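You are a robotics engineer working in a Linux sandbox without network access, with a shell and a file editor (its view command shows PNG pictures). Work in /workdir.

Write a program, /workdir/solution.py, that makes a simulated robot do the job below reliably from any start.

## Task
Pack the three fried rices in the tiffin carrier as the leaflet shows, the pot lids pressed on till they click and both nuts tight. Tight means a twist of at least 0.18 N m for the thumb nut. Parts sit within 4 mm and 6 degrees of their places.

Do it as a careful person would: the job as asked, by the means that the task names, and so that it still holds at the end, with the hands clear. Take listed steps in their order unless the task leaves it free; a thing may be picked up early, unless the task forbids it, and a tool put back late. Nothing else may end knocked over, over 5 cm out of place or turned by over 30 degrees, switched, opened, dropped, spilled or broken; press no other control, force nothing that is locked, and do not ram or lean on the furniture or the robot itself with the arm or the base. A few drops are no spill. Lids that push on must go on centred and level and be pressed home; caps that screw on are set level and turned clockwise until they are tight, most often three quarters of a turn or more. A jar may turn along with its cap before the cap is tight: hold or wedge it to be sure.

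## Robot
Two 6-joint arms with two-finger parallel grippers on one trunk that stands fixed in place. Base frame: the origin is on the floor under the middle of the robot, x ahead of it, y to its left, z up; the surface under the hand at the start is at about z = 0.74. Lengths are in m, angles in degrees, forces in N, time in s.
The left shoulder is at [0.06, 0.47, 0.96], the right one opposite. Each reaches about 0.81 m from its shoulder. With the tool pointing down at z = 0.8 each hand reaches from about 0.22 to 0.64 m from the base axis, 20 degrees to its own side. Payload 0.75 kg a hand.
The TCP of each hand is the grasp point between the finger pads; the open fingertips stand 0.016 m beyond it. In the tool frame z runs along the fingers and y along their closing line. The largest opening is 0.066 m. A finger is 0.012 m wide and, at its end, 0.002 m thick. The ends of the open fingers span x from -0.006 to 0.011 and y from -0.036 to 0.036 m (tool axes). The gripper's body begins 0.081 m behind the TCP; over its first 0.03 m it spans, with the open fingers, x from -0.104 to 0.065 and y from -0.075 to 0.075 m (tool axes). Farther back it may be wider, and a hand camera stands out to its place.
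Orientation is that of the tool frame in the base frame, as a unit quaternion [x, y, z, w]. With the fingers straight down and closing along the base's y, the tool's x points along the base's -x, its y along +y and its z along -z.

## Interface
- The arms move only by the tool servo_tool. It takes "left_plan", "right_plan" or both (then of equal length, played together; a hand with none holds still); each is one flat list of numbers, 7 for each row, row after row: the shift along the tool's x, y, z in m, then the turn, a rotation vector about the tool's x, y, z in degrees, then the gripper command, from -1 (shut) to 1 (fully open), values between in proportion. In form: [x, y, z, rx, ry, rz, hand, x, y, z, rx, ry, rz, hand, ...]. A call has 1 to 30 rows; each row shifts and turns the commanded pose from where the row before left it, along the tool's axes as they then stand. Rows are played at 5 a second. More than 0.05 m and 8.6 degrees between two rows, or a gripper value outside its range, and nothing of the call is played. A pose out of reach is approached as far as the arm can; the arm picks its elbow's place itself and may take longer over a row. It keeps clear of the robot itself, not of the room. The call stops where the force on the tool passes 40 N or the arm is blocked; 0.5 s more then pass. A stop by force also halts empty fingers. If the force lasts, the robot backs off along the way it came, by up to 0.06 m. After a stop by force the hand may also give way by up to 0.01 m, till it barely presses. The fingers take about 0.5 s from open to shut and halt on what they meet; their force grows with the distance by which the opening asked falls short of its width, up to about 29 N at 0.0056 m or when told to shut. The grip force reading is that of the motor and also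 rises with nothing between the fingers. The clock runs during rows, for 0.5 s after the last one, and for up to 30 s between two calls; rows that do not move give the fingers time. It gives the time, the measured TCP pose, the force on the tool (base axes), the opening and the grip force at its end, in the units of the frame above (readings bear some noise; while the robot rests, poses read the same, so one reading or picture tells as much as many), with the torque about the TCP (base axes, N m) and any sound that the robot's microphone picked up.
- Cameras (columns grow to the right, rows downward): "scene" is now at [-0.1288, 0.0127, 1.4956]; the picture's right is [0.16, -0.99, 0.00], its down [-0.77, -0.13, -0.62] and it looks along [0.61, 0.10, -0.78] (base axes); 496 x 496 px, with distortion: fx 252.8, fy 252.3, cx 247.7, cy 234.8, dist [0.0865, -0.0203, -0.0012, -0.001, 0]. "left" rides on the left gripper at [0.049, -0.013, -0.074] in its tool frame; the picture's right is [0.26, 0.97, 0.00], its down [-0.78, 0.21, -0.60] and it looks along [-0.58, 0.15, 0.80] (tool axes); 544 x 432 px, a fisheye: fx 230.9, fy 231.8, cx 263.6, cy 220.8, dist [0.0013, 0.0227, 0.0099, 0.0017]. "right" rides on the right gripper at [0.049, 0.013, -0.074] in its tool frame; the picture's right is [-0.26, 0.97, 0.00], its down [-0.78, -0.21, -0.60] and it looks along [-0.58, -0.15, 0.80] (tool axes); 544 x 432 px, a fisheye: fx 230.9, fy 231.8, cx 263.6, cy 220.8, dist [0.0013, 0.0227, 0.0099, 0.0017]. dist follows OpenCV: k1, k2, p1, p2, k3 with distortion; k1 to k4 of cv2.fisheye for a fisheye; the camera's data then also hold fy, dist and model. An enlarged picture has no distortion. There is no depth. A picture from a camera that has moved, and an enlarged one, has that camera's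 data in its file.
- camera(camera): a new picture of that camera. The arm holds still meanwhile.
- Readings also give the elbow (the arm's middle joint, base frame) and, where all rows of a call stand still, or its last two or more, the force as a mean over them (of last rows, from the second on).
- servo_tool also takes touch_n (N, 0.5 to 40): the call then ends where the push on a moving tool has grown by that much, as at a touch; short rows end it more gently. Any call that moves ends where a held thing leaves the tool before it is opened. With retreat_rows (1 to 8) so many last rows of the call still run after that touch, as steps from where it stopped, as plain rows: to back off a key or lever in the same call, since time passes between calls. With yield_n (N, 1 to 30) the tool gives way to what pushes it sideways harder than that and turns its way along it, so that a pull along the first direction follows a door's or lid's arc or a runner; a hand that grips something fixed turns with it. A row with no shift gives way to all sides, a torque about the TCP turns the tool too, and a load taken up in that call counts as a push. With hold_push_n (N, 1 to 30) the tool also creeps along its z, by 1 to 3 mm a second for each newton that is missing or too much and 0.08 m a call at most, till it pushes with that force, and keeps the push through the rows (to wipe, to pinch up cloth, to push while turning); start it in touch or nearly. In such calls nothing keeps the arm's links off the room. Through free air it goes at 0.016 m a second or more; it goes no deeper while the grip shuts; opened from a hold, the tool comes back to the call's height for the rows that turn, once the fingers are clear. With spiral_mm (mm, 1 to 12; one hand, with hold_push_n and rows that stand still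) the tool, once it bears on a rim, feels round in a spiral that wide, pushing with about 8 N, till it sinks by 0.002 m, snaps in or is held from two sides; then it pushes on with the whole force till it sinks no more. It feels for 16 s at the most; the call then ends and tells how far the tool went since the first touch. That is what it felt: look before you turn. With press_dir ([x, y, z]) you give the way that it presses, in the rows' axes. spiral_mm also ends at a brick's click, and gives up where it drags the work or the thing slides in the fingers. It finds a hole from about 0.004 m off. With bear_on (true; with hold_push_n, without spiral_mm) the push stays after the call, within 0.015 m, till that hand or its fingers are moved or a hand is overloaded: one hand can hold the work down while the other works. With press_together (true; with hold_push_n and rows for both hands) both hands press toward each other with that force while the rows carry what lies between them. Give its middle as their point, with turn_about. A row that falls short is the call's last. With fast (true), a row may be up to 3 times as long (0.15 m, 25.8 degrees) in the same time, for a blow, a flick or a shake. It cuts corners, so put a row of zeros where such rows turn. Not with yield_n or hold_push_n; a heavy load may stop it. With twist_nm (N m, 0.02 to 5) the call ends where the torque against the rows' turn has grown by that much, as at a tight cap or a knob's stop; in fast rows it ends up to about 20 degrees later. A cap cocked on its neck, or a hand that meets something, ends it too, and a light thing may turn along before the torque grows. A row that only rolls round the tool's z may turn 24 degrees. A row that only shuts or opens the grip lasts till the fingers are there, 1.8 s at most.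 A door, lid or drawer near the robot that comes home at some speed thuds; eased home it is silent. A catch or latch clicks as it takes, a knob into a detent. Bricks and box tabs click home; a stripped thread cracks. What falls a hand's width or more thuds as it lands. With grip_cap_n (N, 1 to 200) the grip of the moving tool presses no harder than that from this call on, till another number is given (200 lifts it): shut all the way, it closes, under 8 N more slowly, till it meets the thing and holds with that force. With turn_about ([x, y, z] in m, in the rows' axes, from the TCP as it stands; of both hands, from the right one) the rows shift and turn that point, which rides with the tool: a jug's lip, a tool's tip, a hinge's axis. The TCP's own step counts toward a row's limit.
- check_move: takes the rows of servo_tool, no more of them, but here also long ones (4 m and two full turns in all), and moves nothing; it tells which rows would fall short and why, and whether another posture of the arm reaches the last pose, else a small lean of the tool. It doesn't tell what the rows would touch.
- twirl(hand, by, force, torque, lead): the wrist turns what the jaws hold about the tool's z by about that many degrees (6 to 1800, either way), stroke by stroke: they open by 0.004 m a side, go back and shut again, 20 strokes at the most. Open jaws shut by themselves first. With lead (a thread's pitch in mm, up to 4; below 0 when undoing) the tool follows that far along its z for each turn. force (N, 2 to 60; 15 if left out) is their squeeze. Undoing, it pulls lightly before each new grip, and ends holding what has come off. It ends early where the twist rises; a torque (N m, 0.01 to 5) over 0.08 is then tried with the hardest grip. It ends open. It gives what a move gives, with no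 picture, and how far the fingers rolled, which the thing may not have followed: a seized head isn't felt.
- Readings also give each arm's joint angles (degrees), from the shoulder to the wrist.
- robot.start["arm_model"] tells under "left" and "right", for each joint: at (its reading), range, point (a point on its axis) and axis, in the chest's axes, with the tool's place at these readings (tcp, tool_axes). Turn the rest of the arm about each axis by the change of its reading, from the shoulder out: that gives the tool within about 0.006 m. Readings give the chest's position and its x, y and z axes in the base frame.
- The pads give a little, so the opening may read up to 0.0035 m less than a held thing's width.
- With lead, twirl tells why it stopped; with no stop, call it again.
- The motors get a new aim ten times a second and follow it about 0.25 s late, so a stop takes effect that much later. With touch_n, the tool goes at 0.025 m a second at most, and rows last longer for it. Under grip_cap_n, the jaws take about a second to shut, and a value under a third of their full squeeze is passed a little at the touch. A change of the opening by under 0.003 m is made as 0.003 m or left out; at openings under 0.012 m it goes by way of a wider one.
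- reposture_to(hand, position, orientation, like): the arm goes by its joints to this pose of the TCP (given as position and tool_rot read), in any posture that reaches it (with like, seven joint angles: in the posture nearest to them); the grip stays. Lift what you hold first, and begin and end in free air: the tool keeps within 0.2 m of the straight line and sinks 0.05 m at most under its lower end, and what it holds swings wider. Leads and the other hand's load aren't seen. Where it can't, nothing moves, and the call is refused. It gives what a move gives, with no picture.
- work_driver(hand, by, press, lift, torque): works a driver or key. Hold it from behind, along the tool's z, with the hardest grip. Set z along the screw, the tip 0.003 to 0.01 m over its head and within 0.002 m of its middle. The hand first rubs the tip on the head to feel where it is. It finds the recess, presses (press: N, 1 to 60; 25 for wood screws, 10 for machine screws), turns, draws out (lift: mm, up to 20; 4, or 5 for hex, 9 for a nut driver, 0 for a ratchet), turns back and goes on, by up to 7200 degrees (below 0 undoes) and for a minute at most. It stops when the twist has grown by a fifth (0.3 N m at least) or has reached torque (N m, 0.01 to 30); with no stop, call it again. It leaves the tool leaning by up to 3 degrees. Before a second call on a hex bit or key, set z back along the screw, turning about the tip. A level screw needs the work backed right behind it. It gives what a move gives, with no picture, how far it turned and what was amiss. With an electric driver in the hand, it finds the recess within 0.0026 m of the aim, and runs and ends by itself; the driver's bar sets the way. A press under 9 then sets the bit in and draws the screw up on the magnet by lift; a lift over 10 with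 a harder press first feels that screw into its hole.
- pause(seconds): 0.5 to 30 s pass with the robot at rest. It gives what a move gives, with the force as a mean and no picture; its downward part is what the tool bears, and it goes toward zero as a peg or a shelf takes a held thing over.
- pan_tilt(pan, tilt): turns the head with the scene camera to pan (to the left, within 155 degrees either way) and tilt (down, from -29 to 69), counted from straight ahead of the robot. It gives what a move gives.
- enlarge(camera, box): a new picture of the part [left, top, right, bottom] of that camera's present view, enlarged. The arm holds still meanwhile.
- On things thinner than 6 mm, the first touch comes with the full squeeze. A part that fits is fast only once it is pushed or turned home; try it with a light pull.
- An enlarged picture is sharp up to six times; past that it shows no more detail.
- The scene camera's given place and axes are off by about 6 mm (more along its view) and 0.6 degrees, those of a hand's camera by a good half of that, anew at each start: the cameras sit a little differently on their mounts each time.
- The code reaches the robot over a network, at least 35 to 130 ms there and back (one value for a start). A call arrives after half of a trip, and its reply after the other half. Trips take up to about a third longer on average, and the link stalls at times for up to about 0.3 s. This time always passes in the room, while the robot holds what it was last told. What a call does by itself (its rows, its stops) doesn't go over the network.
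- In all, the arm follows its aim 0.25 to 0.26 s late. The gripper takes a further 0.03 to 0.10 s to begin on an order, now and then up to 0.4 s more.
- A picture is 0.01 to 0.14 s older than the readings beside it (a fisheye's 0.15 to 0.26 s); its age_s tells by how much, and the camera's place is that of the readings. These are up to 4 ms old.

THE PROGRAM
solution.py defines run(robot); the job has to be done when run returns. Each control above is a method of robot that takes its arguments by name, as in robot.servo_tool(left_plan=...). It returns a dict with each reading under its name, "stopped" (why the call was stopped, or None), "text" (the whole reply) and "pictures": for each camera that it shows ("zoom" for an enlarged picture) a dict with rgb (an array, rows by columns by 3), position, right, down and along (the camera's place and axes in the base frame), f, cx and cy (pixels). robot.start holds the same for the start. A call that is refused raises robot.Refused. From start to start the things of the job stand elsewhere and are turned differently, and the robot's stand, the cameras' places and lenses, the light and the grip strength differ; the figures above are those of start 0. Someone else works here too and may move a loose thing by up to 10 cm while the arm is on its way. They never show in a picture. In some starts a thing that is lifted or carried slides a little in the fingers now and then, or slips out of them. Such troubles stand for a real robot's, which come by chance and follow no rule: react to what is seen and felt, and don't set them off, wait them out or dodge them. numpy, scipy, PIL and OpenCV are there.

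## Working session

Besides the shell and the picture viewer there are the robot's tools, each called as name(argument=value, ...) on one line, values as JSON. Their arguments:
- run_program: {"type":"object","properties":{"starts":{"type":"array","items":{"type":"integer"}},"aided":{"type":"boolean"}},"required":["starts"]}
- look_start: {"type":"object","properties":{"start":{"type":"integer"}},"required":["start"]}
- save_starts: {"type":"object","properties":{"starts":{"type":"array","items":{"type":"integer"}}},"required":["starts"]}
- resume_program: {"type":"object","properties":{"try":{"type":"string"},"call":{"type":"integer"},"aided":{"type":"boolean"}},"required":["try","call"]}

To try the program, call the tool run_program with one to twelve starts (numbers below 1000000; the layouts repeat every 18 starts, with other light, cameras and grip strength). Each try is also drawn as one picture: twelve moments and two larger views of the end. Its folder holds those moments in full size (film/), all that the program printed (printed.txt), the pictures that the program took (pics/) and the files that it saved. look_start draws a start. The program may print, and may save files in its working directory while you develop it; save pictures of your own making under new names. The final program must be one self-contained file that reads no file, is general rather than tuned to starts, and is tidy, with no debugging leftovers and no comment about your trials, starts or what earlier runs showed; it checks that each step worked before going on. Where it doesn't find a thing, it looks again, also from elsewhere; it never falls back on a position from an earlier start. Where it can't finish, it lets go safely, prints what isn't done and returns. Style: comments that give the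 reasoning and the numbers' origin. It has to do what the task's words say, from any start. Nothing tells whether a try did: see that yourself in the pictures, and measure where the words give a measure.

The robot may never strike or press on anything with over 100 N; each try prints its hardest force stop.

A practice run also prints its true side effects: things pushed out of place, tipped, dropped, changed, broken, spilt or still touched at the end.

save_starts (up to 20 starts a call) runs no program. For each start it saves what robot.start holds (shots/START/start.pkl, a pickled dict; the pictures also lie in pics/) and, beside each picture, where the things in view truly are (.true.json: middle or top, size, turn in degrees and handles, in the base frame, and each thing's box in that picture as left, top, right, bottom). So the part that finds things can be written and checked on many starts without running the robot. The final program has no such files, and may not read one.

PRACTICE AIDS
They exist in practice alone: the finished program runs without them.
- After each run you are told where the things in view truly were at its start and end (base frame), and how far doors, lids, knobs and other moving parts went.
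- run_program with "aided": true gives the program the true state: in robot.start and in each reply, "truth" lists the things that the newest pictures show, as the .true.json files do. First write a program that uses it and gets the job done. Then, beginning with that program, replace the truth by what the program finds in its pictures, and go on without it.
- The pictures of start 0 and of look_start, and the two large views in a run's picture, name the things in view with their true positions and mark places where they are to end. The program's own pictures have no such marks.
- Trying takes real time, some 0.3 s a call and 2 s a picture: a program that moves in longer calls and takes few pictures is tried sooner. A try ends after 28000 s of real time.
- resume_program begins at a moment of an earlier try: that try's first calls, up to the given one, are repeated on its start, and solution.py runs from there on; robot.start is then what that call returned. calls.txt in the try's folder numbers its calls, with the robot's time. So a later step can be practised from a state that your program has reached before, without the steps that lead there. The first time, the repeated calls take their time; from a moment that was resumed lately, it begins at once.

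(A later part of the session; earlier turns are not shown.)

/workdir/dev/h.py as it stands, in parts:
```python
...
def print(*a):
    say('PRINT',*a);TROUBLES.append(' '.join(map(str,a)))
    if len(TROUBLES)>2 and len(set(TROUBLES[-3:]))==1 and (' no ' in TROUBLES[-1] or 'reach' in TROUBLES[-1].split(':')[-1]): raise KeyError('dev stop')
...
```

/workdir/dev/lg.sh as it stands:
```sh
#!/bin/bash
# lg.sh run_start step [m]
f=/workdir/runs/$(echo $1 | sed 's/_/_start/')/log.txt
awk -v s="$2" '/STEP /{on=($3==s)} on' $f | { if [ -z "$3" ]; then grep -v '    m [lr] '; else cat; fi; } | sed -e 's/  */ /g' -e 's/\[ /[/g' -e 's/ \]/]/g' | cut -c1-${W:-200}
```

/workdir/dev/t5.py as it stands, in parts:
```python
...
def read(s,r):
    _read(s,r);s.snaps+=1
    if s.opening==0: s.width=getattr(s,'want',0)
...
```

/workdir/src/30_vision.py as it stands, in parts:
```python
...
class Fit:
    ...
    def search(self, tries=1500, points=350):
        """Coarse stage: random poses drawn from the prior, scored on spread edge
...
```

```bash
cd /workdir; for s in 58 61 65 67 54; do for k in 15 16 17; do echo -n "$s/$k: "; W=200 dev/lg.sh 017_$s $k | grep -E ' q \[|LOWER|PRINT' | cut -d' ' -f2- | cut -c1-50 | tr '\n' ';' | cut -c1-420; echo; done; done
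```

```text
58/15: q [19. 27. 88. 52. 48. -86.] lean 45.0;LOWER right [82. 30. 29.] 0;

58/16: q [19. 21. 94. 34. 42. -61.] lean 35.0;LOWER right [82. 8. 4.] 0;

58/17: q [10. 28. 92. 41. 55. -92.] lean 35.0;LOWER right [82. -26. 4.] 0;LOWER right [82. -26. 4.] 0;PRINT The carrier is packed.;

61/15: q [36. 30. 83. -49. 46. 79.] lean 45.0;LOWER right [82. 30. 29.] 0;

61/16: q [14. 25. 87. 27. 40. -48.] lean 35.0;LOWER right [82. 8. 4.] 0;

61/17: q [3. 37. 75. 38. 65. -92.] lean 35.0;PRINT the paddle: the right arm: stopped in row 4 ;LOWER right [82. -26. 4.] 0;LOWER right [82. -26. 4.] 0;LOWER right [82. -26. 4.] 0;PRINT the paddle: the paddle hangs on its way down;LOWER right [82. -26. 4.] 0;LOWER right [82. -26. 4.] 0;LOWER right [82. -26. 4.] 0;PRINT the paddle: the paddle hangs on its way down;PRINT the paddle: the paddle does not go in;PRINT the paddle:

65/15: q [36. 40. 65. -39. 43. 60.] lean 45.0;LOWER right [82. 30. 29.] 0;LOWER right [82. 30. 29.] 0;LOWER right [82. 30. 29.] 0;PRINT the first chopstick: the stick hangs on its ;PRINT the first chopstick: the right arm: out of r;LOWER right [82. 30. 29.] 0;LOWER right [82. 30. 29.] 0;LOWER right [82. 30. 29.] 0;

65/16: q [22. 35. 70. 6. 40. -11.] lean 35.0;LOWER right [82. 8. 4.] 0;

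65/17: q [9. 50. 51. 35. 71. -81.] lean 35.0;PRINT the paddle: the right arm: stopped in row 8 ;q [8. 52. 47. 35. 76. 95.] lean 35.0;PRINT the paddle: the left arm: out of reach;LOWER right [82. -26. 29.] 0;PRINT The carrier is packed.;

67/15: q [33. 31. 77. -17. 40. 29.] lean 35.0;LOWER right [82. 30. 4.] 0;

67/16: q [31. 29. 81. -27. 43. 48.] lean 35.0;LOWER right [82. 8. 4.] 0;

67/17: q [9. 38. 73. 38. 62. -88.] lean 35.0;PRINT the paddle: the paddle is not between the fi;q [8. 38. 74. 38. 62. 91.] lean 35.0;PRINT the paddle: the paddle is not seen where it ;q [11. 40. 72. 30. 61. -83.] lean 28.0;LOWER right [82. -26. 29.] 0;PRINT The carrier is packed.;

54/15: q [32. 38. 69. -45. 48. 71.] lean 45.0;LOWER right [82. 30. 29.] 0;

54/16: q [18. 40. 66. 40. 43. -61.] lean 45.0;LOWER right [82. 8. 4.] 0;

54/17: q [4. 49. 58. 47. 68. -91.] lean 45.0;PRINT the paddle: the paddle is not between the fi;PRINT the paddle: the carrier is not seen;PRINT the paddle: the carrier is not seen;PRINT the paddle: the carrier is not seen;PRINT the paddle: the carrier is not seen;PRINT the paddle: the carrier is not seen;PRINT the paddle: the carrier is not seen;PRINT Not done: the paddle;
```

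```bash
cd /workdir; python - <<'E'
import json,glob
for s in (0,1,2,7):
    for t in json.load(open(glob.glob(f'shots/{s}/pics/*scene.true.json')[0]))['things']:
        if 'paddle' in t['name'] or 'chop' in t['name']: print(s,t)
from PIL import Image
ims=[Image.open(f'/workdir/runs/017_start61/L{n}.jpg') for n in (165,166,167)];b=Image.open('/workdir/runs/017_start61/L173.jpg')
im=Image.new('RGB',(2828,562+707))
for i,a in enumerate(ims): im.paste(a,(707*i,0))
im.paste(b,(0,562));im.resize((2000,int(im.height*2000/2828))).save('/workdir/tmp/a.png')
E
```

```text
0 {'name': 'travel chopstick', 'centre': [0.639, -0.175, 0.839], 'size': [0.007, 0.007, 0.18], 'yaw': -90.0, 'tilt': 0, 'foot_top_z': [0.749, 0.929], 'box': [328, 173, 337, 191]}
0 {'name': 'travel chopstick', 'centre': [0.639, -0.225, 0.839], 'size': [0.007, 0.007, 0.18], 'yaw': -90.0, 'tilt': 0, 'foot_top_z': [0.749, 0.929]}
0 {'name': 'bamboo rice paddle', 'centre': [0.637, -0.275, 0.824], 'size': [0.034, 0.004, 0.151], 'yaw': -90.0, 'tilt': 1, 'foot_top_z': [0.749, 0.9]}
1 {'name': 'travel chopstick', 'centre': [0.539, -0.225, 0.839], 'size': [0.007, 0.007, 0.18], 'yaw': -90.0, 'tilt': 0, 'foot_top_z': [0.749, 0.929], 'box': [301, 158, 311, 184]}
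1 {'name': 'travel chopstick', 'centre': [0.539, -0.275, 0.839], 'size': [0.007, 0.007, 0.18], 'yaw': -90.0, 'tilt': 0, 'foot_top_z': [0.749, 0.929], 'box': [313, 162, 323, 184]}
1 {'name': 'bamboo rice paddle', 'centre': [0.537, -0.325, 0.824], 'size': [0.034, 0.004, 0.151], 'yaw': -90.0, 'tilt': 1, 'foot_top_z': [0.749, 0.9], 'box': [323, 168, 336, 185]}
2 {'name': 'travel chopstick', 'centre': [0.589, -0.225, 0.839], 'size': [0.007, 0.007, 0.18], 'yaw': -90.0, 'tilt': 0, 'foot_top_z': [0.749, 0.929]}
2 {'name': 'travel chopstick', 'centre': [0.589, -0.275, 0.839], 'size': [0.007, 0.007, 0.18], 'yaw': -90.0, 'tilt': 0, 'foot_top_z': [0.749, 0.929]}
2 {'name': 'bamboo rice paddle', 'centre': [0.587, -0.325, 0.824], 'size': [0.034, 0.004, 0.151], 'yaw': -90.0, 'tilt': 1, 'foot_top_z': [0.749, 0.9], 'box': [332, 177, 345, 195]}
7 {'name': 'travel chopstick', 'centre': [0.589, -0.225, 0.839], 'size': [0.007, 0.007, 0.18], 'yaw': -90.0, 'tilt': 0, 'foot_top_z': [0.749, 0.929]}
7 {'name': 'travel chopstick', 'centre': [0.589, -0.275, 0.839], 'size': [0.007, 0.007, 0.18], 'yaw': -90.0, 'tilt': 0, 'foot_top_z': [0.749, 0.929]}
7 {'name': 'bamboo rice paddle', 'centre': [0.587, -0.325, 0.824], 'size': [0.034, 0.004, 0.151], 'yaw': -90.0, 'tilt': 1, 'foot_top_z': [0.749, 0.9]}
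```

View /workdir/tmp/a.png

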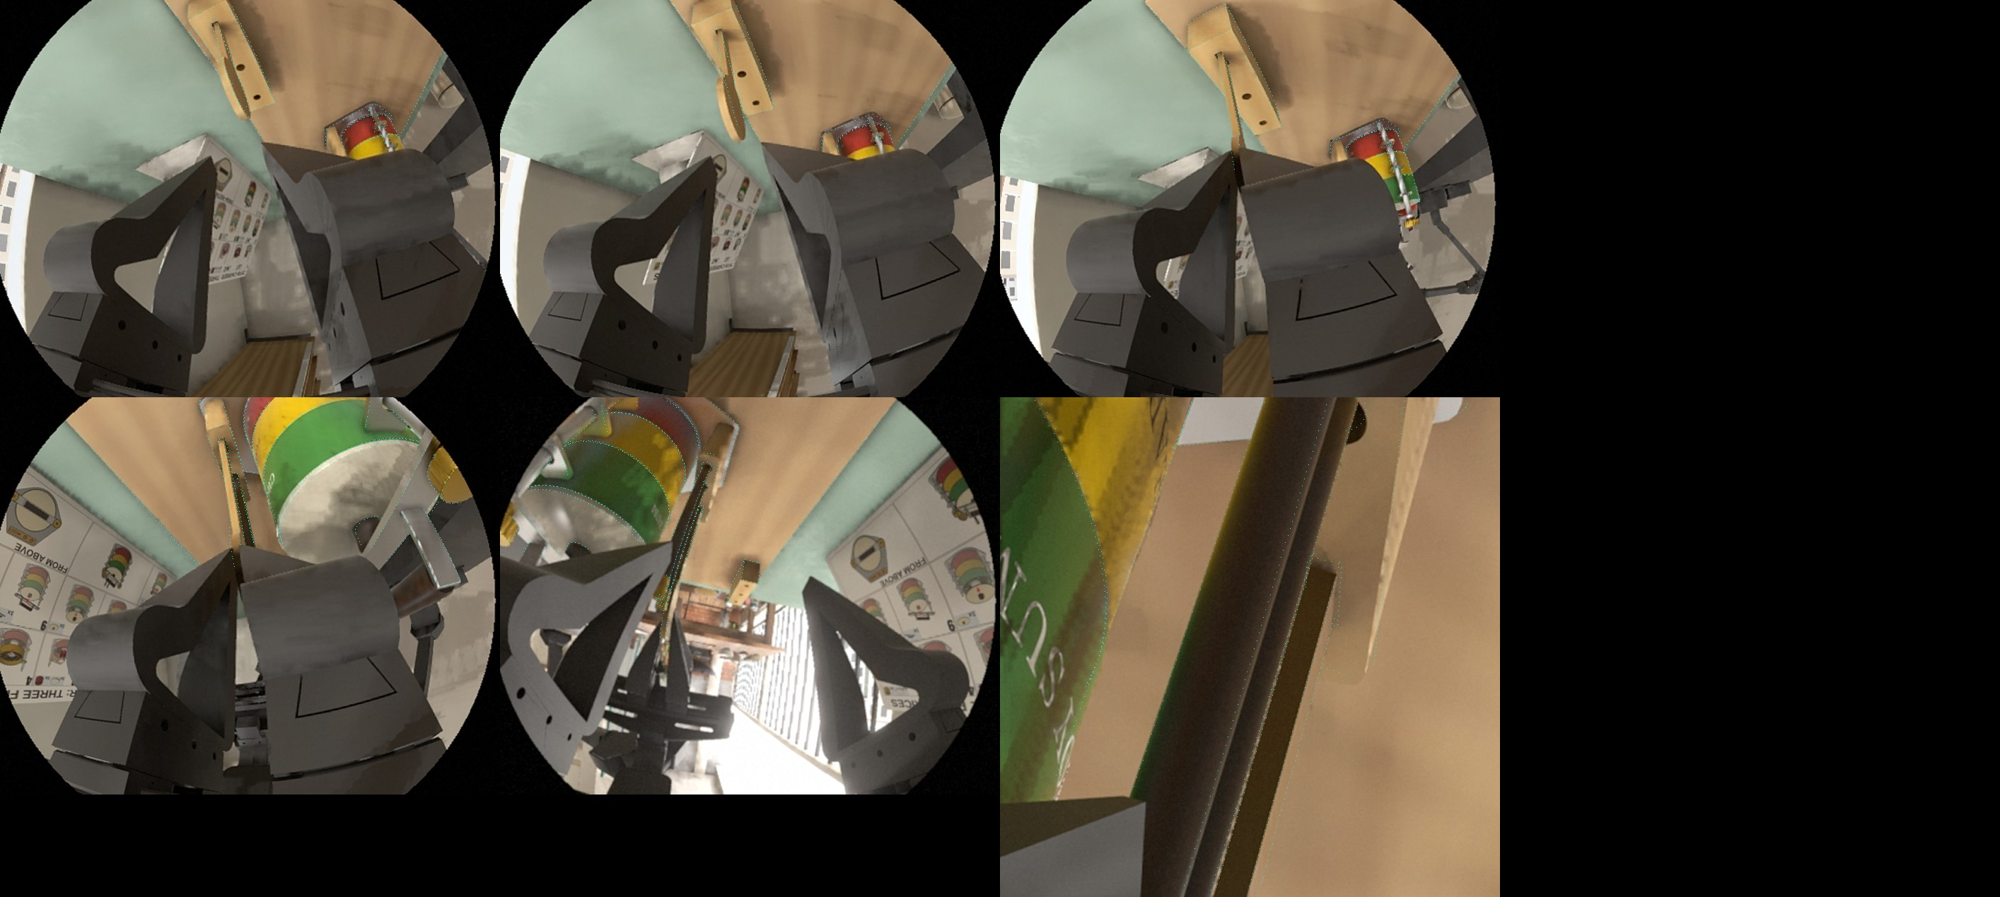

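```bash
cd /workdir; W=190 dev/lg.sh 017_65 15 m | sed -n '/WATCH/,$p' | head -32; echo ....; W=190 dev/lg.sh 017_65 15 m | grep -B7 -A3 'out of reach' | head -24; grep -h -i 'out of reach' runs/017_start65/calls.txt | cut -c1-300 | head -3
```

```text
[1682] WATCH left [0.5 0. 0.8]
[1691] m l n27 e[-1.4 -0.2 -8.2][0.6 0.5 -0.1] F[-2.7 1.8 -0.3] w66.0 
[1691] INSERT right [82. 30. 4.] [[0. 0. 0.]]
[1691] L177 r sc0.61 d[-1. 4. 2.5][0.5 -0.6 0.2] | frame 0.66/552 [-1.5 -0.8 -0.5] y-0.1 t0.2 | held 0.58/331 [-4. -1.8 0.2] [-0.7 8.7 -4.2] SLID @[87.6 28.9 94.8] t9.1
[1695] m r n3 e[0.5 0.3 -2.9][-0.1 0.1 0.] F[5.7 5. 0.4] w5.6 
[1695] L178 r sc0.60 d[0.5 -0. -0.5][-0.2 0.4 0.2] | frame 0.66/546 [0.3 -0.2 -0.3] y0.0 t0.2 | held 0.56/352 [2.2 2.3 -0.4] [0.8 -1.5 0.2] @[79.7 29. 72.3] t1.6
[1699] m r n2 e[-1.8 -0.3 0.][0.2 0.1 0.2] F[-1. -0.1 -0.4] w5.6 
[1699] L179 r sc0.64 d[0.3 -0.7 -0.5][-0.1 -0. -0.1] | frame 0.68/551 [0.1 0.4 -0.3] y0.0 t0.2 | held 0.68/325 [4.3 2.7 0.9] [1.2 -2.9 -0.4] @[78.1 30.1 82.2] t1.4
[1702] m r n1 e[1.2 -0. 0.5][-0. -0.2 -0.2] F[-0.5 -0.4 -1.] w5.6 
[1704] m r n1 e[0.6 0.4 0.4][0.1 -0.1 -0.] F[6.6 2.9 1.5] w5.6 
[1704] L180 r sc0.61 d[0. -0.1 -0.1][0.1 -0. 0.] | frame 0.66/528 [0.2 -0.2 -0.2] y-0.1 t0.2 | held 0.62/355 [4.4 2.7 1.] [1.2 -3.6 -0.3] @[82.6 31.5 77.7] t0.8
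[1707] m r n1 e[-1.1 0.1 -1.][-0.1 0.2 0.] F[-5.8 -3.9 -2.5] w5.6 
[1708] m r n1 e[-0. 0.5 -0.6][-0.2 0. 0.] F[2.2 1.7 -0.2] w5.6 
[1710] m r n4 e[0.4 0.7 1.8][0.1 -0.3 -0.] F[5.1 4.8 0.4] w5.6 touch 
[1710] L181 r sc0.61 d[0.4 -0.3 -0.1][-0. 0. 0.] | frame 0.66/533 [0.2 -0.1 -0.3] y-0.0 t0.2 | held 0.57/345 [1.3 2.1 0.9] [0.8 -0.8 -0.] @[82.9 27.6 65.2] t2.9
[1710] LOWER right [82. 30. 29.] 0
[1714] m r n2 e[-0.2 0.4 2.][0.2 -0.4 -0.] F[5.7 3.4 0.3] w5.6 touch 
[1716] m r n3 e[0.2 0.5 4.][0.2 -0.3 -0.1] F[3.2 2.8 -0.2] w5.6 touch 
[1718] m r n3 e[0.4 2.3 11.9][1. -0.8 0.] F[1.4 2.1 3.3] w5.6 touch 
[1720] m r n2 e[-0.2 1.3 1.][0.2 -0.2 0.4] F[-0.5 0.3 -0.2] w5.6 
[1720] INSERT right [82. 30. 4.] [[0. 0. 0.]]
[1720] L182 r sc0.60 d[0.4 1. -0.2][-0.1 0.3 -0.2] | frame 0.67/511 [0.4 -0.7 -0.2] y0.0 t0.1 | held 0.52/329 [0.5 1.6 1.2] [0.6 0.1 -0.1] @[84.4 38. 51.] t0.6
[1720] LOWER right [82. 30. 29.] 0
[1724] m r n2 e[0.7 2.2 4.4][0.4 0.1 -0.2] F[4.3 3.7 1.3] w5.4 touch 
[1726] m r n3 e[1. 2.7 13.5][1.4 -0.3 -0.4] F[2.9 2.8 5.] w5.6 touch 
[1727] m r n2 e[-1.7 -0.3 -7.3][-0.6 0.5 0.] F[-1.8 0.1 -4.2] w5.6 
[1727] INSERT right [82. 30. 4.] [[0. 0. 0.]]
[1727] L183 r sc0.60 d[0.6 0.2 0.1][0.1 -0. 0.] | frame 0.67/525 [0.2 -0.6 -0.2] y-0.0 t0.1 | held 0.55/313 [3.3 -0.2 1.4] [-0.1 -1.1 0.1] @[83.9 38.3 44.4] t2.0
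[1727] LOWER right [82. 30. 29.] 0
[1732] m r n3 e[0.9 1.4 13.8][1.3 -0.5 -0.4] F[-2.9 -0.9 3.2] w5.6 touch 
[1733] m r n2 e[-1.6 -0.1 -6.1][-0.5 0.4 0.2] F[-4.4 -2.5 -5.] w5.7 
[1733] PRINT the first chopstick: the stick hangs on its way down
....
[1814] m r n1 e[-0.3 0.5 -7.2][-0.1 0.3 0.4] F[1.7 0.7 -0.6] w5.6 
[1815] m r n1 e[-0.4 0.3 -9.1][-0.3 0.9 -0.] F[6.5 3.7 -0.5] w5.6 
[1817] m r n1 e[-0.4 -0. 1.][0.3 -0.4 0.4] F[1.1 1.6 -2.7] w5.6 
[1817] L190 r sc0.65 d[-1.2 0.7 3.7][0.3 -0.6 0.2] | frame 0.67/568 [0.2 -0.4 -0.1] y-0.1 t0.1 | held 0.77/347 [6.4 2.1 3.1] [-0.1 0.2 -1.4] @[77.8 31. 81.1] t0.6
[1821] m r n1 e[-0. -0.5 3.5][0.1 -0.3 -0.] F[0.3 0.8 -2.2] w5.6 
[1822] m r n1 e[-0.6 0.2 8.7][0.8 -0.7 0.2] F[-2.5 -2.7 -1.5] w5.6 
[1824] m r n1 e[-0.8 -0.2 1.1][0.2 -0.4 0.5] F[1.8 -0.4 -1.2] w5.6 
[1825] PRINT the first chopstick: the right arm: out of reach
[1825] FREE_HANDS
[1827] m l n3 e[-1.4 2.6 -18.2][1.3 1.4 0.2] F[-4.6 3.2 -2.5] w66.0 touch 
[1828] SURVEY None
```

```bash
cd /workdir; W=200 dev/lg.sh 017_165 14 m | grep -v 'find' | head -50; W=200 dev/lg.sh 017_165 14 m | grep find | head; tail -3 runs/017_start165/calls.txt | cut -c1-400
```

```text
[1173] STEP 14 the right nut
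[1173] FETCH nut [0. -76. 174.8] 0.032
[1173] TURN_UP nut
[1173] GRAB right nut [-11.4 -4.1 12.8] [-0.1 -0.3 0.9]
[1173] q [5. 48. 75. 25. 53. -2.] lean 92.0
[1181] m l n25 e[-4.4 1.2 -3.5][-1.5 -1. -0.1] F[0.1 0.4 1.1] w34.3 
[1187] m r n23 e[-2.1 0.2 -4.][-0.4 0.5 -0.] F[-6. 0.2 1.6] w35.9 
[1187] L128 r sc0.57 d[-1.9 -0.2 -2.7][0.4 -0.6 0.1] | nut 0.50/339 [-0.9 0.2 1.2] y0.6 t88.8
[1190] m r n1 e[0.4 -1.4 -1.][-0.2 -0.2 0.1] F[2.7 -0.3 0.5] w35.9 
[1190] L129 r sc0.57 d[0.2 -0.1 0.][0.1 0.1 -0.] | nut 0.50/340 [-0.1 -0.1 0.2] y-0.4 t89.0
[1192] m r n1 e[0.2 -0.7 -1.5][0.1 -0. -0.1] F[3.4 0.4 0.6] w35.9 
[1194] m r n3 e[-1.4 -0.4 -1.9][-0.3 0.5 0.2] F[-6.1 -0.4 -0.3] w35.9 
[1195] m r n1 e[0.5 0.6 -1.1][0. 0. -0.1] F[-0.9 -0.4 1.2] w35.9 
[1199] STOPPED stopped in row 7 (right hand): the held thing left the tool; the commanded pose is now the measured one
[1199] PRINT the right nut: the right arm: stopped in row 7 (right hand): the held thing left the tool; the commanded pose is now the measured one
[1199] FREE_HANDS
[1200] LOSE nut
[1202] m r n3 e[-2.3 0.1 -9.7][-0. 1.1 -0.2] F[10.4 0.7 -1.6] w0.0 touch 
[1202] SURVEY None
[1208] m r n23 e[-0.1 -0. -0.1][0.5 -0.9 -0.3] F[1.9 -0.1 1.3] w0.0 
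[1242] m l n25 e[2.6 0.8 -6.4][0.9 0.3 -0.1] F[3.2 -2. -0.1] w66.0 
[1242] L130 l sc0.67 d[-1. 5.1 2.1][-0.1 0.2 -0.2]
[1265] m l n25 e[-3.7 0.3 1.2][-0.9 -0.8 -0.] F[0.7 0.1 0.] w66.0 
[1272] m r n26 e[-2.1 -0.8 -2.3][-0.7 -0. 0.3] F[3. 2.5 1.1] w66.0 
[1272] L131 r sc0.71 d[-0.6 0.8 -0.2][-0. 0.4 -0.]
[1293] m r n17 e[-2.8 1.1 -1.4][0.2 0.6 0.1] F[-12. -1.8 -2.2] w66.0 
[1293] L132 r sc0.61 d[0.2 1.2 -3.6][0.1 0.2 -0.1]
[1293] cpu 76 missing []
[1293] FETCH nut [0. -76. 174.8] 0.032
[1293] TURN_UP nut
[1293] GRAB right nut [-10.6 -2.5 15.9] [0.3 -0.3 0.9]
[1293] q [7. 65. 41. 19. 89. -9.] lean 76.0
[1317] PRINT the right nut: the right arm: out of reach
[1317] FREE_HANDS
[1319] m r n3 e[-1.6 -0.4 -16.9][-0.4 1.6 -0.1] F[11. 0.6 0.9] w36.1 touch 
[1319] SURVEY None
[1321] cpu 0 missing []
[1321] PRINT the right nut: the right arm: out of reach
[1321] FREE_HANDS
[1321] SURVEY None
[1322] cpu 0 missing []
[1322] PRINT the right nut: the right arm: out of reach
[1322] ravel(arm, place)
 ~~~~~~~~~~~^^^^^^^^^^^^
 File "solution.py", line 1355, in travel
 arm.follow(path)
 ~~~~~~~~~~^^^^^^
 File "solution.py", line 998, in follow
 return self.drive([self.reading_for(T) for T in path], **options)
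 ~~~~~~~~~~^^^^^^^^^^^^^^^^^^^^^^^^^^^^^^^^^^^^^^^^^^^^^^^^
[1208] find nut 0.17 [399.6 50.2 933.8] y-0 t0
[1208] find nut 0.08 [610.9 -303.9 752.9] y-112 t89
[1242] find nut 0.13 [420.6 74.6 933.8] y-3 t0
[1242] find nut 0.11 [234.8 75.4 754.8] y177 t47
[1272] find nut 0.10 [393.9 15.1 933.8] y-0 t0
[1272] find nut 0.11 [511. 410.4 754.5] y88 t46
[1293] find nut 0.13 [337.3 -33.8 933.8] y-0 t0
[1293] find nut 0.54 [588.8 -337.1 752.8] y179 t88
[1293] find nut 0.57 [566.9 -336.3 753.9] y-1 t94
637 1319.2 s servo_tool
638 1321.1 s servo_tool
639 1322.4 s servo_tool
```

```bash
cd /workdir; W=170 dev/lg.sh 017_56 2 m | head -34; python - <<'E'
from PIL import Image
a=Image.open('/workdir/runs/017_start56/P3.jpg');print(a.size)
w,h=a.size
a.crop((0,int(h*.05),int(w*.6),int(h*.95))).save('/workdir/tmp/a.png')
E
```

```text
[216] STEP 2 the red tier
[216] FETCH red tier [0. 0. 4.] 0.158
[216] GRAB left red tier [-58.5 -0.7 48.1] [0. 0. 1.]
[216] q [-11. 35. 92. -12. 53. 92.] lean 10.0
[224] m l n26 e[-1.2 -1.9 -2.4][-1.3 0.6 -0.] F[-4.1 0.9 -0.6] w21.3 
[224] L26 l sc0.63 d[0.5 -0.2 -0.4][0.3 -0.1 -0.1] | red tier 0.65/430 [-0.4 -0.4 0.4] y-0.2 t0.2
[225] m l n1 e[0.2 -0.7 -1.4][-0.4 0.1 0.1] F[0.2 0.3 0.2] w21.3 
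[225] L27 l sc0.64 d[0.4 0.2 0.2][-0.1 0.1 0.1] | red tier 0.67/439 [0.2 0.2 -0.1] y0.0 t0.3
[228] m l n3 e[0.5 0.2 0.8][-0.1 0.1 -0.2] F[2.3 0. -0.2] w21.3 
[231] m l n4 e[-2.8 0.6 -12.2][0.3 1.2 0.2] F[8.2 -1.5 -5.5] w3.2 
[231] L28 l sc0.66 d[-0.7 -0.2 -0.3][0.1 -0.1 -0.1] | held 0.67/413 [-0.3 1.4 -1.] [0.4 0.4 1.6] @[175.2 337.7 14.6] t1.8
[234] STOPPED stopped in row 6 (left hand): the held thing left the tool; the commanded pose is now the measured one
[234] PRINT the red tier: the left arm: stopped in row 6 (left hand): the held thing left the tool; the commanded pose is now the measured one
[234] FREE_HANDS
[235] LOSE red tier
[237] m l n3 e[0.8 -0.5 -4.1][0.1 0.5 -0.3] F[2.6 -1.5 -0.6] w0.0 touch 
[237] SURVEY None
[242] m l n18 e[-0.9 -0.4 -0.8][-0.5 -0.7 0.] F[0.8 0.1 -0.3] w0.0 
[242] find red tier 0.06 [388.5 10.6 753.9] y175 t0
[242] find red tier 0.15 [512.9 361. 749.] y-1 t0
[260] m r n25 e[-5.1 -0.3 -16.4][-1.1 1.2 0.1] F[-5.3 -4.3 -2.7] w66.1 
[260] L29 r sc0.63 d[0.3 0. 0.3][-0.1 0.4 0.1]
[260] find red tier 0.09 [395.7 4.6 881.9] y160 t0
[260] find red tier 0.16 [470.4 541.4 740.] y20 t0
[280] m r n42 e[1.5 0.9 3.][0.7 -0.1 -0.] F[7.5 1.5 2.1] w66.1 
[280] L30 r sc0.63 d[0.8 -0.7 -1.1][0. 0.4 0.1]
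[280] find red tier 0.11 [402.1 -155.6 749.] y137 t0
[292] m r n23 e[-0.9 -2.6 2.6][0.9 -0.8 0.1] F[1.2 0.1 -1.6] w66.1 
[297] m l n23 e[0.1 1.4 0.1][0.5 0.3 -0.1] F[-1.1 0.4 1.1] w66.1 
[297] L31 l sc0.71 d[0. 0.6 0.1][-0. -0. 0.1]
[297] find red tier 0.20 [410. -1.5 852.8] y157 t10
[297] find red tier 0.28 [501.1 346.3 749.] y-1 t0
[309] m l n7 e[-1. 1.7 -8.3][0.7 0.3 -0.1] F[-8.5 6. -3.1] w66.1 
[309] L32 l sc0.70 d[-0.5 1.2 0.3][-0. 0.1 -0.]
(2345, 962)
```

View /workdir/tmp/a.png

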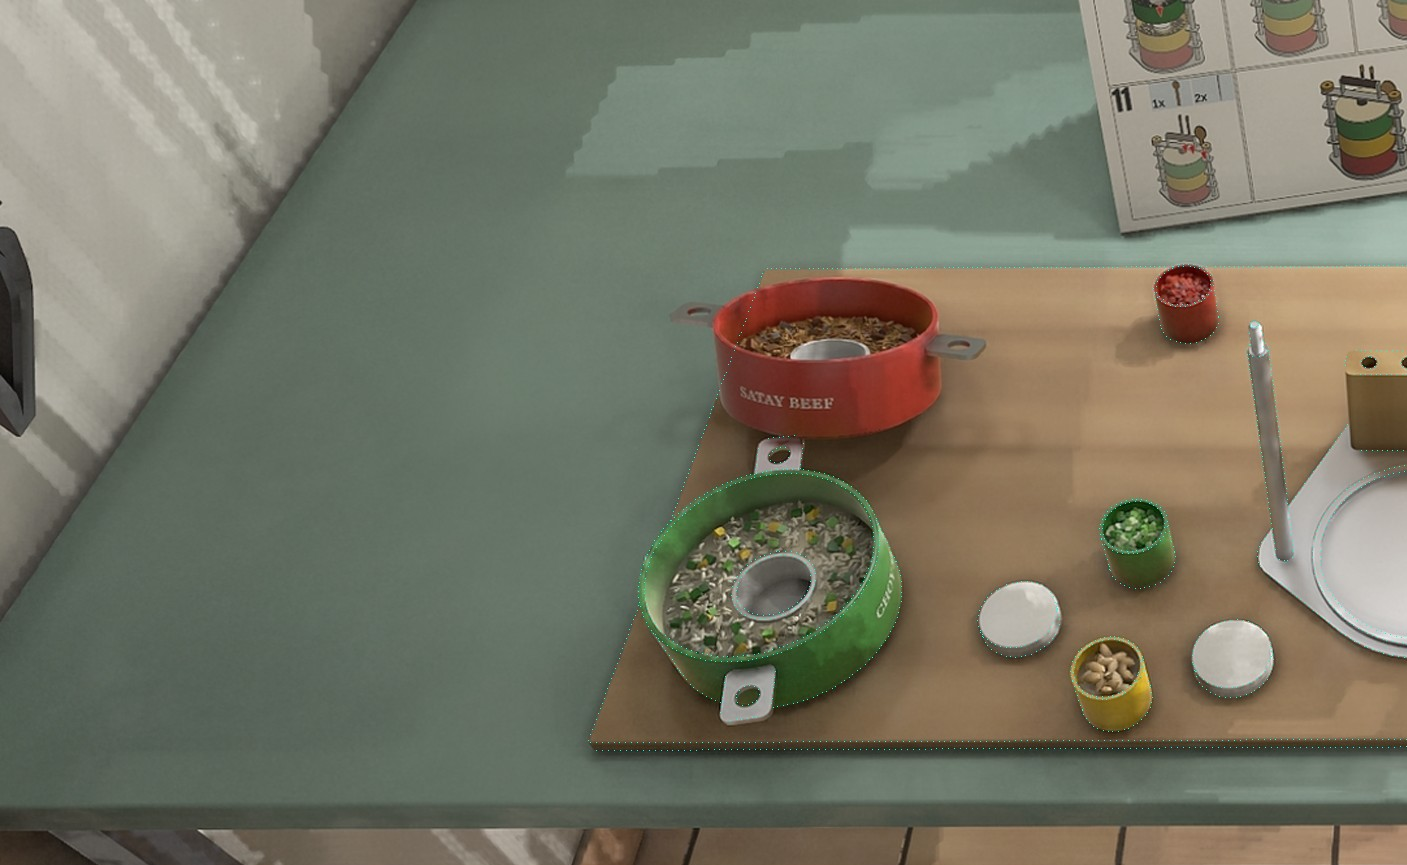

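```bash
cd /workdir; W=170 dev/lg.sh 017_65 11 | head -24; echo; W=170 dev/lg.sh 017_77 14 | sed -n '/LET_GO right/,$p' | grep -v '^\[[0-9]*\] L[0-9]* . sc[^|]*$' | tail -n +8 | head -60
```

```text
[800] STEP 11 the carrier lid
[800] FETCH lid [0. 0. 140.5] 0.02
[800] GRAB right lid [0.6 -2.1 33.8] [0. 0. 1.]
[800] q [37. 31. 105. 30. 40. -90.] lean 20.0
[819] L101 r sc0.79 d[-0.1 -0.1 1.][-0.1 0.2 -0.4] | lid 0.87/260 [-0.1 1.1 0.7] y-0.3 t0.2
[821] L102 r sc0.78 d[0.2 0.1 0.3][0. -0.2 0.2] | lid 0.88/271 [0. 0. 0.1] y0.0 t0.2
[828] L103 r sc0.78 d[0. -0. -0.5][0. -0. -0.1] | held 0.80/277 [0.1 0.1 0.] [0.3 -0.2 0.1] @[-44.8 -171.2 22.5] t0.5
[831] STOPPED stopped in row 5 (right hand): the held thing left the tool; the commanded pose is now the measured one
[831] PRINT the carrier lid: the right arm: stopped in row 5 (right hand): the held thing left the tool; the commanded pose is now the measured one
[831] FREE_HANDS
[832] LOSE lid
[834] SURVEY None
[840] find lid 0.54 [407.5 18.7 891.1] y3 t3
[840] cpu 4 missing []

[1157] GRAB right nut [-6.6 0. -0.9] [-0.4 -0.6 0.7]
[1157] q [7. 37. 111. 93. 31. 49.] lean 132.0
[1187] L135 r sc0.61 d[-0.2 -0.4 -0.6][0.2 -0.3 0.1] | nut 0.48/346 [-1.2 0.8 0.7] y-1.3 t89.4
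[1189] L136 r sc0.60 d[-0.4 0.1 0.4][0. 0.1 0.] | nut 0.47/337 [-0.1 -0.1 0.2] y0.4 t89.2
[1196] L137 r sc0.68 d[0.2 0. -0.1][-0.1 0. -0.1] | held 0.51/77 [1.6 0.1 0.] [1.8 -0.2 0.6] @[141.1 -351.4 27.] t89.3
[1196] PUT_BACK right
[1196] PUT_DOWN right [521.8 -327.8 764.]
[1214] L138 r sc0.68 d[0.2 0.2 -0.2][-0.2 -0.2 0.1] | held 0.57/78 [2. 0. 0.2] [1.6 0.7 0.6] @[147.3 -352.8 38.1] t99.0
[1218] LET_GO right
[1221] LOSE nut
[1221] SURVEY
[1229] find nut 0.13 [374.1 -44.1 926.3] y-3 t0
[1229] find nut 0.47 [537.1 -340.6 762.2] y135 t91
[1229] cpu 21 missing []
[1229] TURN_UP nut
[1229] GRAB right nut [-7.3 0. 19.9] [-0.4 0.4 0.8]
[1229] q [32. 40. 98. -56. 47. -62.] lean 52.0
[1262] L139 r sc0.57 d[0.2 0.5 0.9][-0.4 0.5 -0.3] | nut 0.40/306 [-1.3 1.1 2.1] y-0.5 t89.6
[1266] L140 r sc0.59 d[-0.3 -0.2 0.][-0. 0. 0.1] | nut 0.41/306 [0.1 -0.1 -0.1] y0.1 t89.9
[1274] L141 r sc0.74 d[0.8 -0. -0.6][0.1 0. -0.2] | held 0.48/66 [13.1 0.4 4.5] [1.8 6.1 0.] SLID @[144.2 -347.5 20.9] t95.9
[1274] PUT_BACK right
[1274] PUT_DOWN right [521.8 -327.8 750.8]
[1282] L142 r sc0.69 d[0.7 0.6 -0.2][0.3 -0.1 0.1] | held 0.47/72 [1.1 -0.7 -1.] [3. 4.1 -1.7] @[145.5 -348.7 22.9] t19.1
[1287] LET_GO right
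[1290] LOSE nut
[1290] SURVEY
[1296] find nut 0.12 [374.1 -44.1 926.3] y-3 t0
[1296] find nut 0.71 [515. -336.5 749.] y0 t0
[1296] cpu 21 missing []
[1296] GRAB right nut [-3. 1.8 22.] [0. 0. 1.]
[1296] q [17. 39. 89. 0. 52. -134.] lean 0.0
[1327] L143 r sc0.62 d[-1.2 -0.4 0.2][-0.1 0. -0.] | nut 0.53/315 [4.9 -2.4 -2.6] y0.0 t0.1
[1329] L144 r sc0.59 d[-0. 0.2 -0.3][0.1 -0.2 -0.1] | nut 0.50/321 [0.3 0. -0.2] y0.0 t0.2
[1339] L145 r sc0.67 d[-0.2 -0.1 -0.2][-0.1 -0. 0.] | held 0.61/78 [-0.5 0.3 -1.8] [0.8 1.4 -0.] @[141.1 -364.1 15.9] t2.3
[1339] START_NUT right [0. -76. 174.8]
[1346] WATCH left [0.4 -0. 0.9]
[1355] L146 r sc0.60 d[0.5 0.9 2.7][0.2 0.1 -0.1] | frame 0.50/266 [1.8 1.1 -0.2] y-0.2 t0.1 | held 0.38/429 [0. 0.5 -2.2] [0.2 -1.7 -0.1] @[-0.3 -78.1 206.4] t3.6
[1362] L147 r sc0.61 d[-0.3 -0.8 -1.1][-0.1 0.1 0.] | frame 0.48/252 [-0.3 0. 0.2] y-0.0 t0.1 | held 0.40/425 [0.2 0.2 -1.6] [0.2 -2.2 0.] @[-0.9 -76.2 196.3] t0.3
[1371] L148 r sc0.63 d[1.1 -0.9 -0.2][-0. 0.2 0.2] | frame 0.62/243 [0. -1.2 0.6] y-0.2 t0.1 | held 0.42/419 [0.4 -0.3 -0.9] [0. -2.9 0.] @[1. -76.2 188.9] t1.9
[1379] L149 r sc0.63 d[-0.1 -0. 0.4][0.2 0.1 0.1] | frame 0.58/251 [0.1 -0. 0.5] y0.2 t0.1 | held 0.42/422 [0.1 0. -1.5] [-0.7 -1.4 0.] @[0.1 -74.9 189.7] t0.8
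[1388] L150 r sc0.62 d[0.1 -0.2 0.4][-0. -0.1 -0.] | frame 0.52/275 [0.1 -0. 0.3] y-0.1 t0.2 | held 0.43/427 [0.2 0.1 -1.4] [-0.2 -2.2 0.] @[-0.2 -76.3 190.6] t1.0
[1393] L151 r sc0.62 d[0.5 -0. 0.1][-0. 0.1 0.] | frame 0.60/258 [0. 0. 0.3] y-0.2 t0.2 | held 0.42/421 [0.1 0. -1.4] [-0.7 -1. -0.] @[0.6 -75.7 186.3] t0.9
[1398] L152 r sc0.62 d[-0.4 0.4 0.2][-0. -0. -0.1] | frame 0.59/255 [0. 0.3 0.3] y0.1 t0.2 | held 0.41/423 [0.2 -0. -1.3] [-0.7 -1.7 -0.] @[0.6 -75.8 185.] t1.4
[1398] LET_GO right
[1414] SCREW_DOWN right nut [0. -76. 174.8]
[1414] L153 r sc0.54 d[-1.1 0.9 0.7][-0.5 -0.5 0.5] | frame 0.54/388 [-0.4 -0.9 0.3] y0.6 t0.3 | nut 0.29/304 [0.4 2.2 -8.5] y-0.0 t1.1
[1414] PRINT the right nut: the nut is not seen on its rod
[1414] FREE_HANDS
[1418] SURVEY nut
[1424] LOSE nut
[1424] find nut 0.27 [382.7 -45.7 934.3] y-2 t20
[1424] find nut 0.42 [564.3 -59.2 761.7] y172 t87
[1424] cpu 18 missing []
[1424] FETCH nut [0. -76. 174.8] 0.032
[1424] TURN_UP nut
[1424] GRAB right nut [-11.7 4.3 11.] [-0.4 -0.3 0.9]
[1424] q [40. 55. 61. -3. 37. 55.] lean 68.0
[1453] L154 r sc0.29 d[-0.3 -0. -1.3][0.5 0.1 -0.2] | nut 0.05/195 [6. -0.6 9.9] y1.1 t79.8
[1453] L155 r sc0.67 d[-0.1 0.1 0.3][-0.1 -0. 0.1] | nut 0.03/31 [11.8 16.3 14.8] y3.5 t85.3
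[1453] PRINT the right nut: the nut is not seen where it was
```

```bash
cd /workdir; python - <<'E'
from PIL import Image
import re
L=open('/workdir/runs/017_start77/log.txt').read().split('\n')
ns=[]
for i,l in enumerate(L):
    if 'not seen on its rod' in l: ns.append(('77',re.search(r'L(\d+)',L[i-1]).group(1)));print(L[i-1][:170])
L=open('/workdir/runs/017_start67/log.txt').read().split('\n')
for i,l in enumerate(L):
    if 'not seen on its rod' in l: ns.append(('67',re.search(r'L(\d+)',L[i-1]).group(1)));print(L[i-1][:170])
im=Image.new('RGB',(707*3,707*2))
for i,(s,n) in enumerate(ns):
    a=Image.open(f'/workdir/runs/017_start{s}/L{n}.jpg');im.paste(a.crop((707,0,1414,707)),(707*(i%3),707*(i//3)))
im.resize((1500,1000)).save('/workdir/tmp/a.png')
E
```

```text
[1414] L153 r sc0.54 d[-1.1  0.9  0.7][-0.5 -0.5  0.5] | frame 0.54/388 [-0.4 -0.9  0.3] y0.6 t0.3 | nut 0.29/304 [ 0.4  2.2 -8.5] y-0.0 t1.1
[1722] L166 r sc0.52 d[-0.1  1.4  1.3][-0.5 -0.5  0. ] | frame 0.47/386 [ 2.8 -0.7 -0.2] y-0.3 t0.3 | nut 0.30/298 [ 1.5  4.3 -4.5] y-0.0 t5.7
[1890] L173 r sc0.50 d[-0.6  1.8  0.2][-0.5 -0.4  0. ] | frame 0.48/381 [ 2.3 -0.6  0. ] y0.0 t0.3 | nut 0.26/293 [ 2.   2.9 -2.4] y-0.0 t1.7
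[1264] L153 l sc0.53 d[-1.8  1.1 -1.1][ 0.1 -0.3  0.1] | frame 0.40/157 [-1.1  1.2 -0.3] y0.3 t0.4 | nut 0.23/318 [-4.9  1.2 -7.1] y0.1 t5.6
[1933] L198 r sc0.51 d[-3.2  6.3  1.1][-0.1 -0.5  0.1] | frame 0.44/249 [-1.1 -4.7 -0.8] y1.6 t0.3 | nut 0.23/319 [ 2.   3.6 -1.1] y0.0 t1.6
```

View /workdir/tmp/a.png

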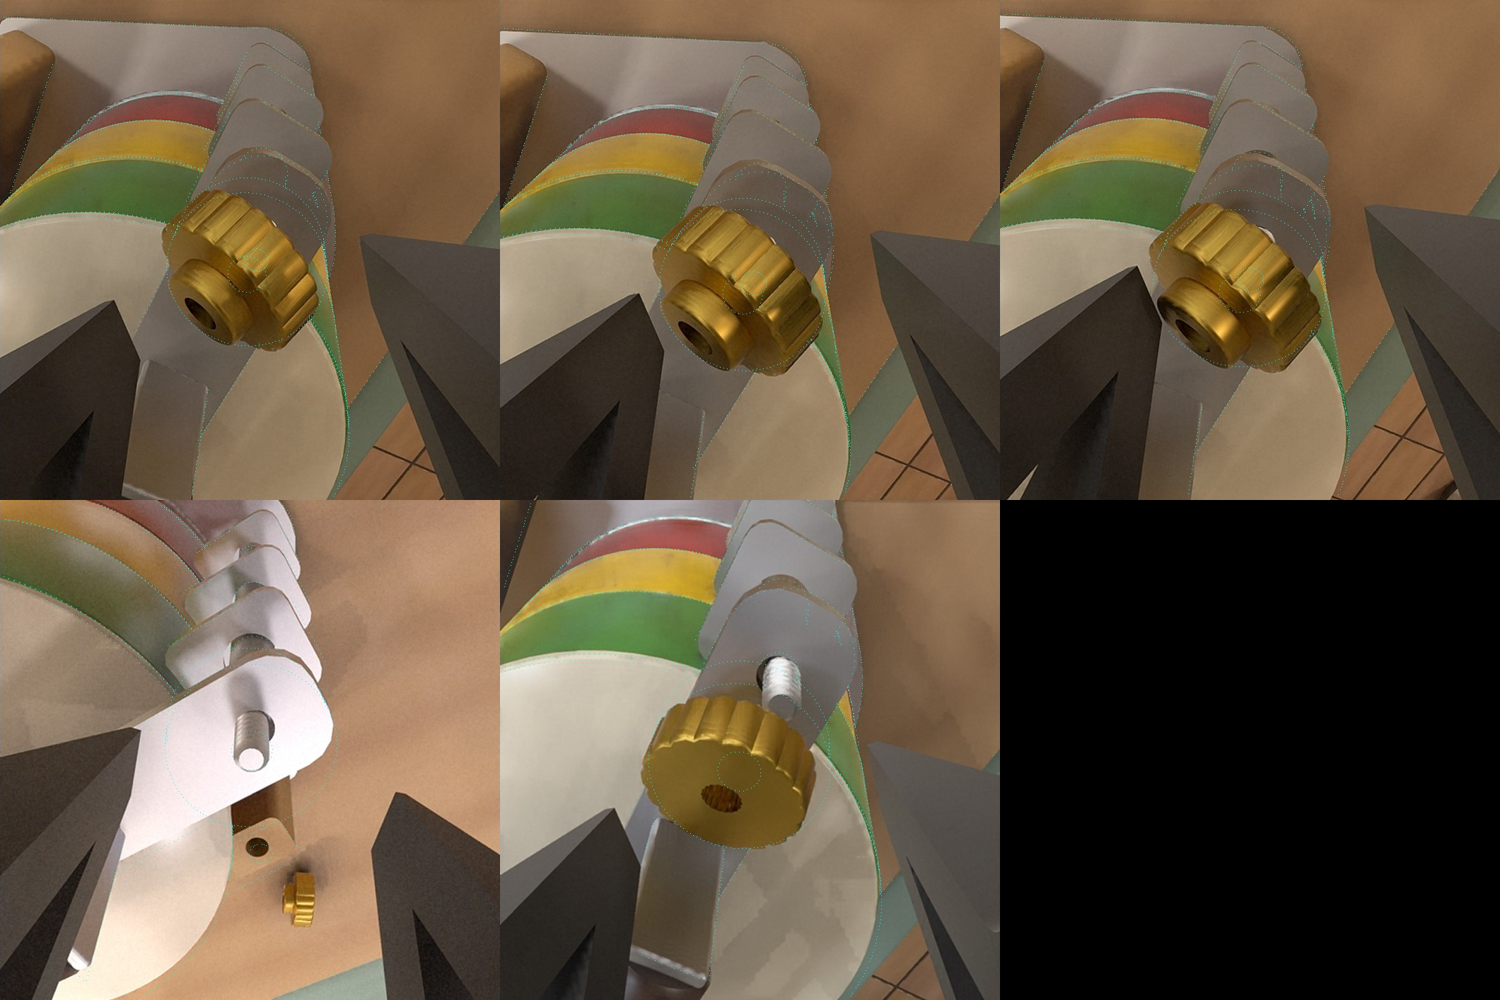

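```bash
cd /workdir; python - <<'E'
from PIL import Image
ns=[('77',152),('67',152),('67',197),('58',112),('65',166),('62',188),('54',179),('61',144)]
im=Image.new('RGB',(500*4,1000))
for i,(s,n) in enumerate(ns):
    a=Image.open(f'/workdir/runs/017_start{s}/L{n}.jpg');im.paste(a.crop((2121+100,100,2828-100,607)).resize((500,500)),(500*(i%4),500*(i//4)))
im.save('/workdir/tmp/a.png')
E
for x in 77:152 67:152 67:197; do grep -A7 "L${x#*:} " runs/017_start${x%:*}/log.txt | sed -e 's/  */ /g' | cut -c1-110 | tail -6; done
```

```text
[1403] m r n3 e[-0.4 0.1 2.9][0.1 0. 0.1] F[-4.8 -5.7 -2.4] w34.8 
[1410] m l n26 e[-0.2 0.1 -1.6][-0.9 -0.4 -0.3] F[ 0.3 -0.2 0.3] w65.6 
[1414] m r n14 e[ 0.9 0.8 -0.8][ 0. -0.2 -0.3] F[ 0.7 -0.9 -1.1] w34.8 
[1414] SCREW_DOWN right nut [ 0. -76. 174.8]
[1414] L153 r sc0.54 d[-1.1 0.9 0.7][-0.5 -0.5 0.5] | frame 0.54/388 [-0.4 -0.9 0.3] y0.6 t0.3 | nut 0.29/304 
[1414] PRINT the right nut: the nut is not seen on its rod
[1256] SOUND thud
[1256] m l n3 e[ 0.8 -0.8 1.5][-0.1 -0.2 0.1] F[ 5.3 -6.1 3.2] w35.4 
[1262] m r n27 e[-2.2 -2.5 0.5][ 1.2 -0.9 -0.2] F[-0.2 -0.7 1.2] w65.6 
[1264] m l n2 e[ 0. 0.5 -1.7][0.3 0.2 0.1] F[ 6.2 -8.4 3.1] w35.4 
[1264] SCREW_DOWN left nut [ 0. 76. 174.8]
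[1264] L153 l sc0.53 d[-1.8 1.1 -1.1][ 0.1 -0.3 0.1] | frame 0.40/157 [-1.1 1.2 -0.3] y0.3 t0.4 | nut 0.23/318
[1922] m r n3 e[-0.4 -1. -0.1][-0.3 0.1 0.1] F[-0.9 -0.4 -0.3] w35.4 
[1929] m l n27 e[-0.3 -0.5 -1.4][-1.4 -0.3 0. ] F[ 1.9 -0.2 1.8] w65.6 
[1933] m r n14 e[ 0.9 0.6 -3.1][-0.2 -0.1 0. ] F[1.5 2.3 0.2] w35.4 
[1933] SCREW_DOWN right nut [ 0. -76. 174.8]
[1933] L198 r sc0.51 d[-3.2 6.3 1.1][-0.1 -0.5 0.1] | frame 0.44/249 [-1.1 -4.7 -0.8] y1.6 t0.3 | nut 0.23/319
[1933] PRINT the right nut: the nut is not seen on its rod
```

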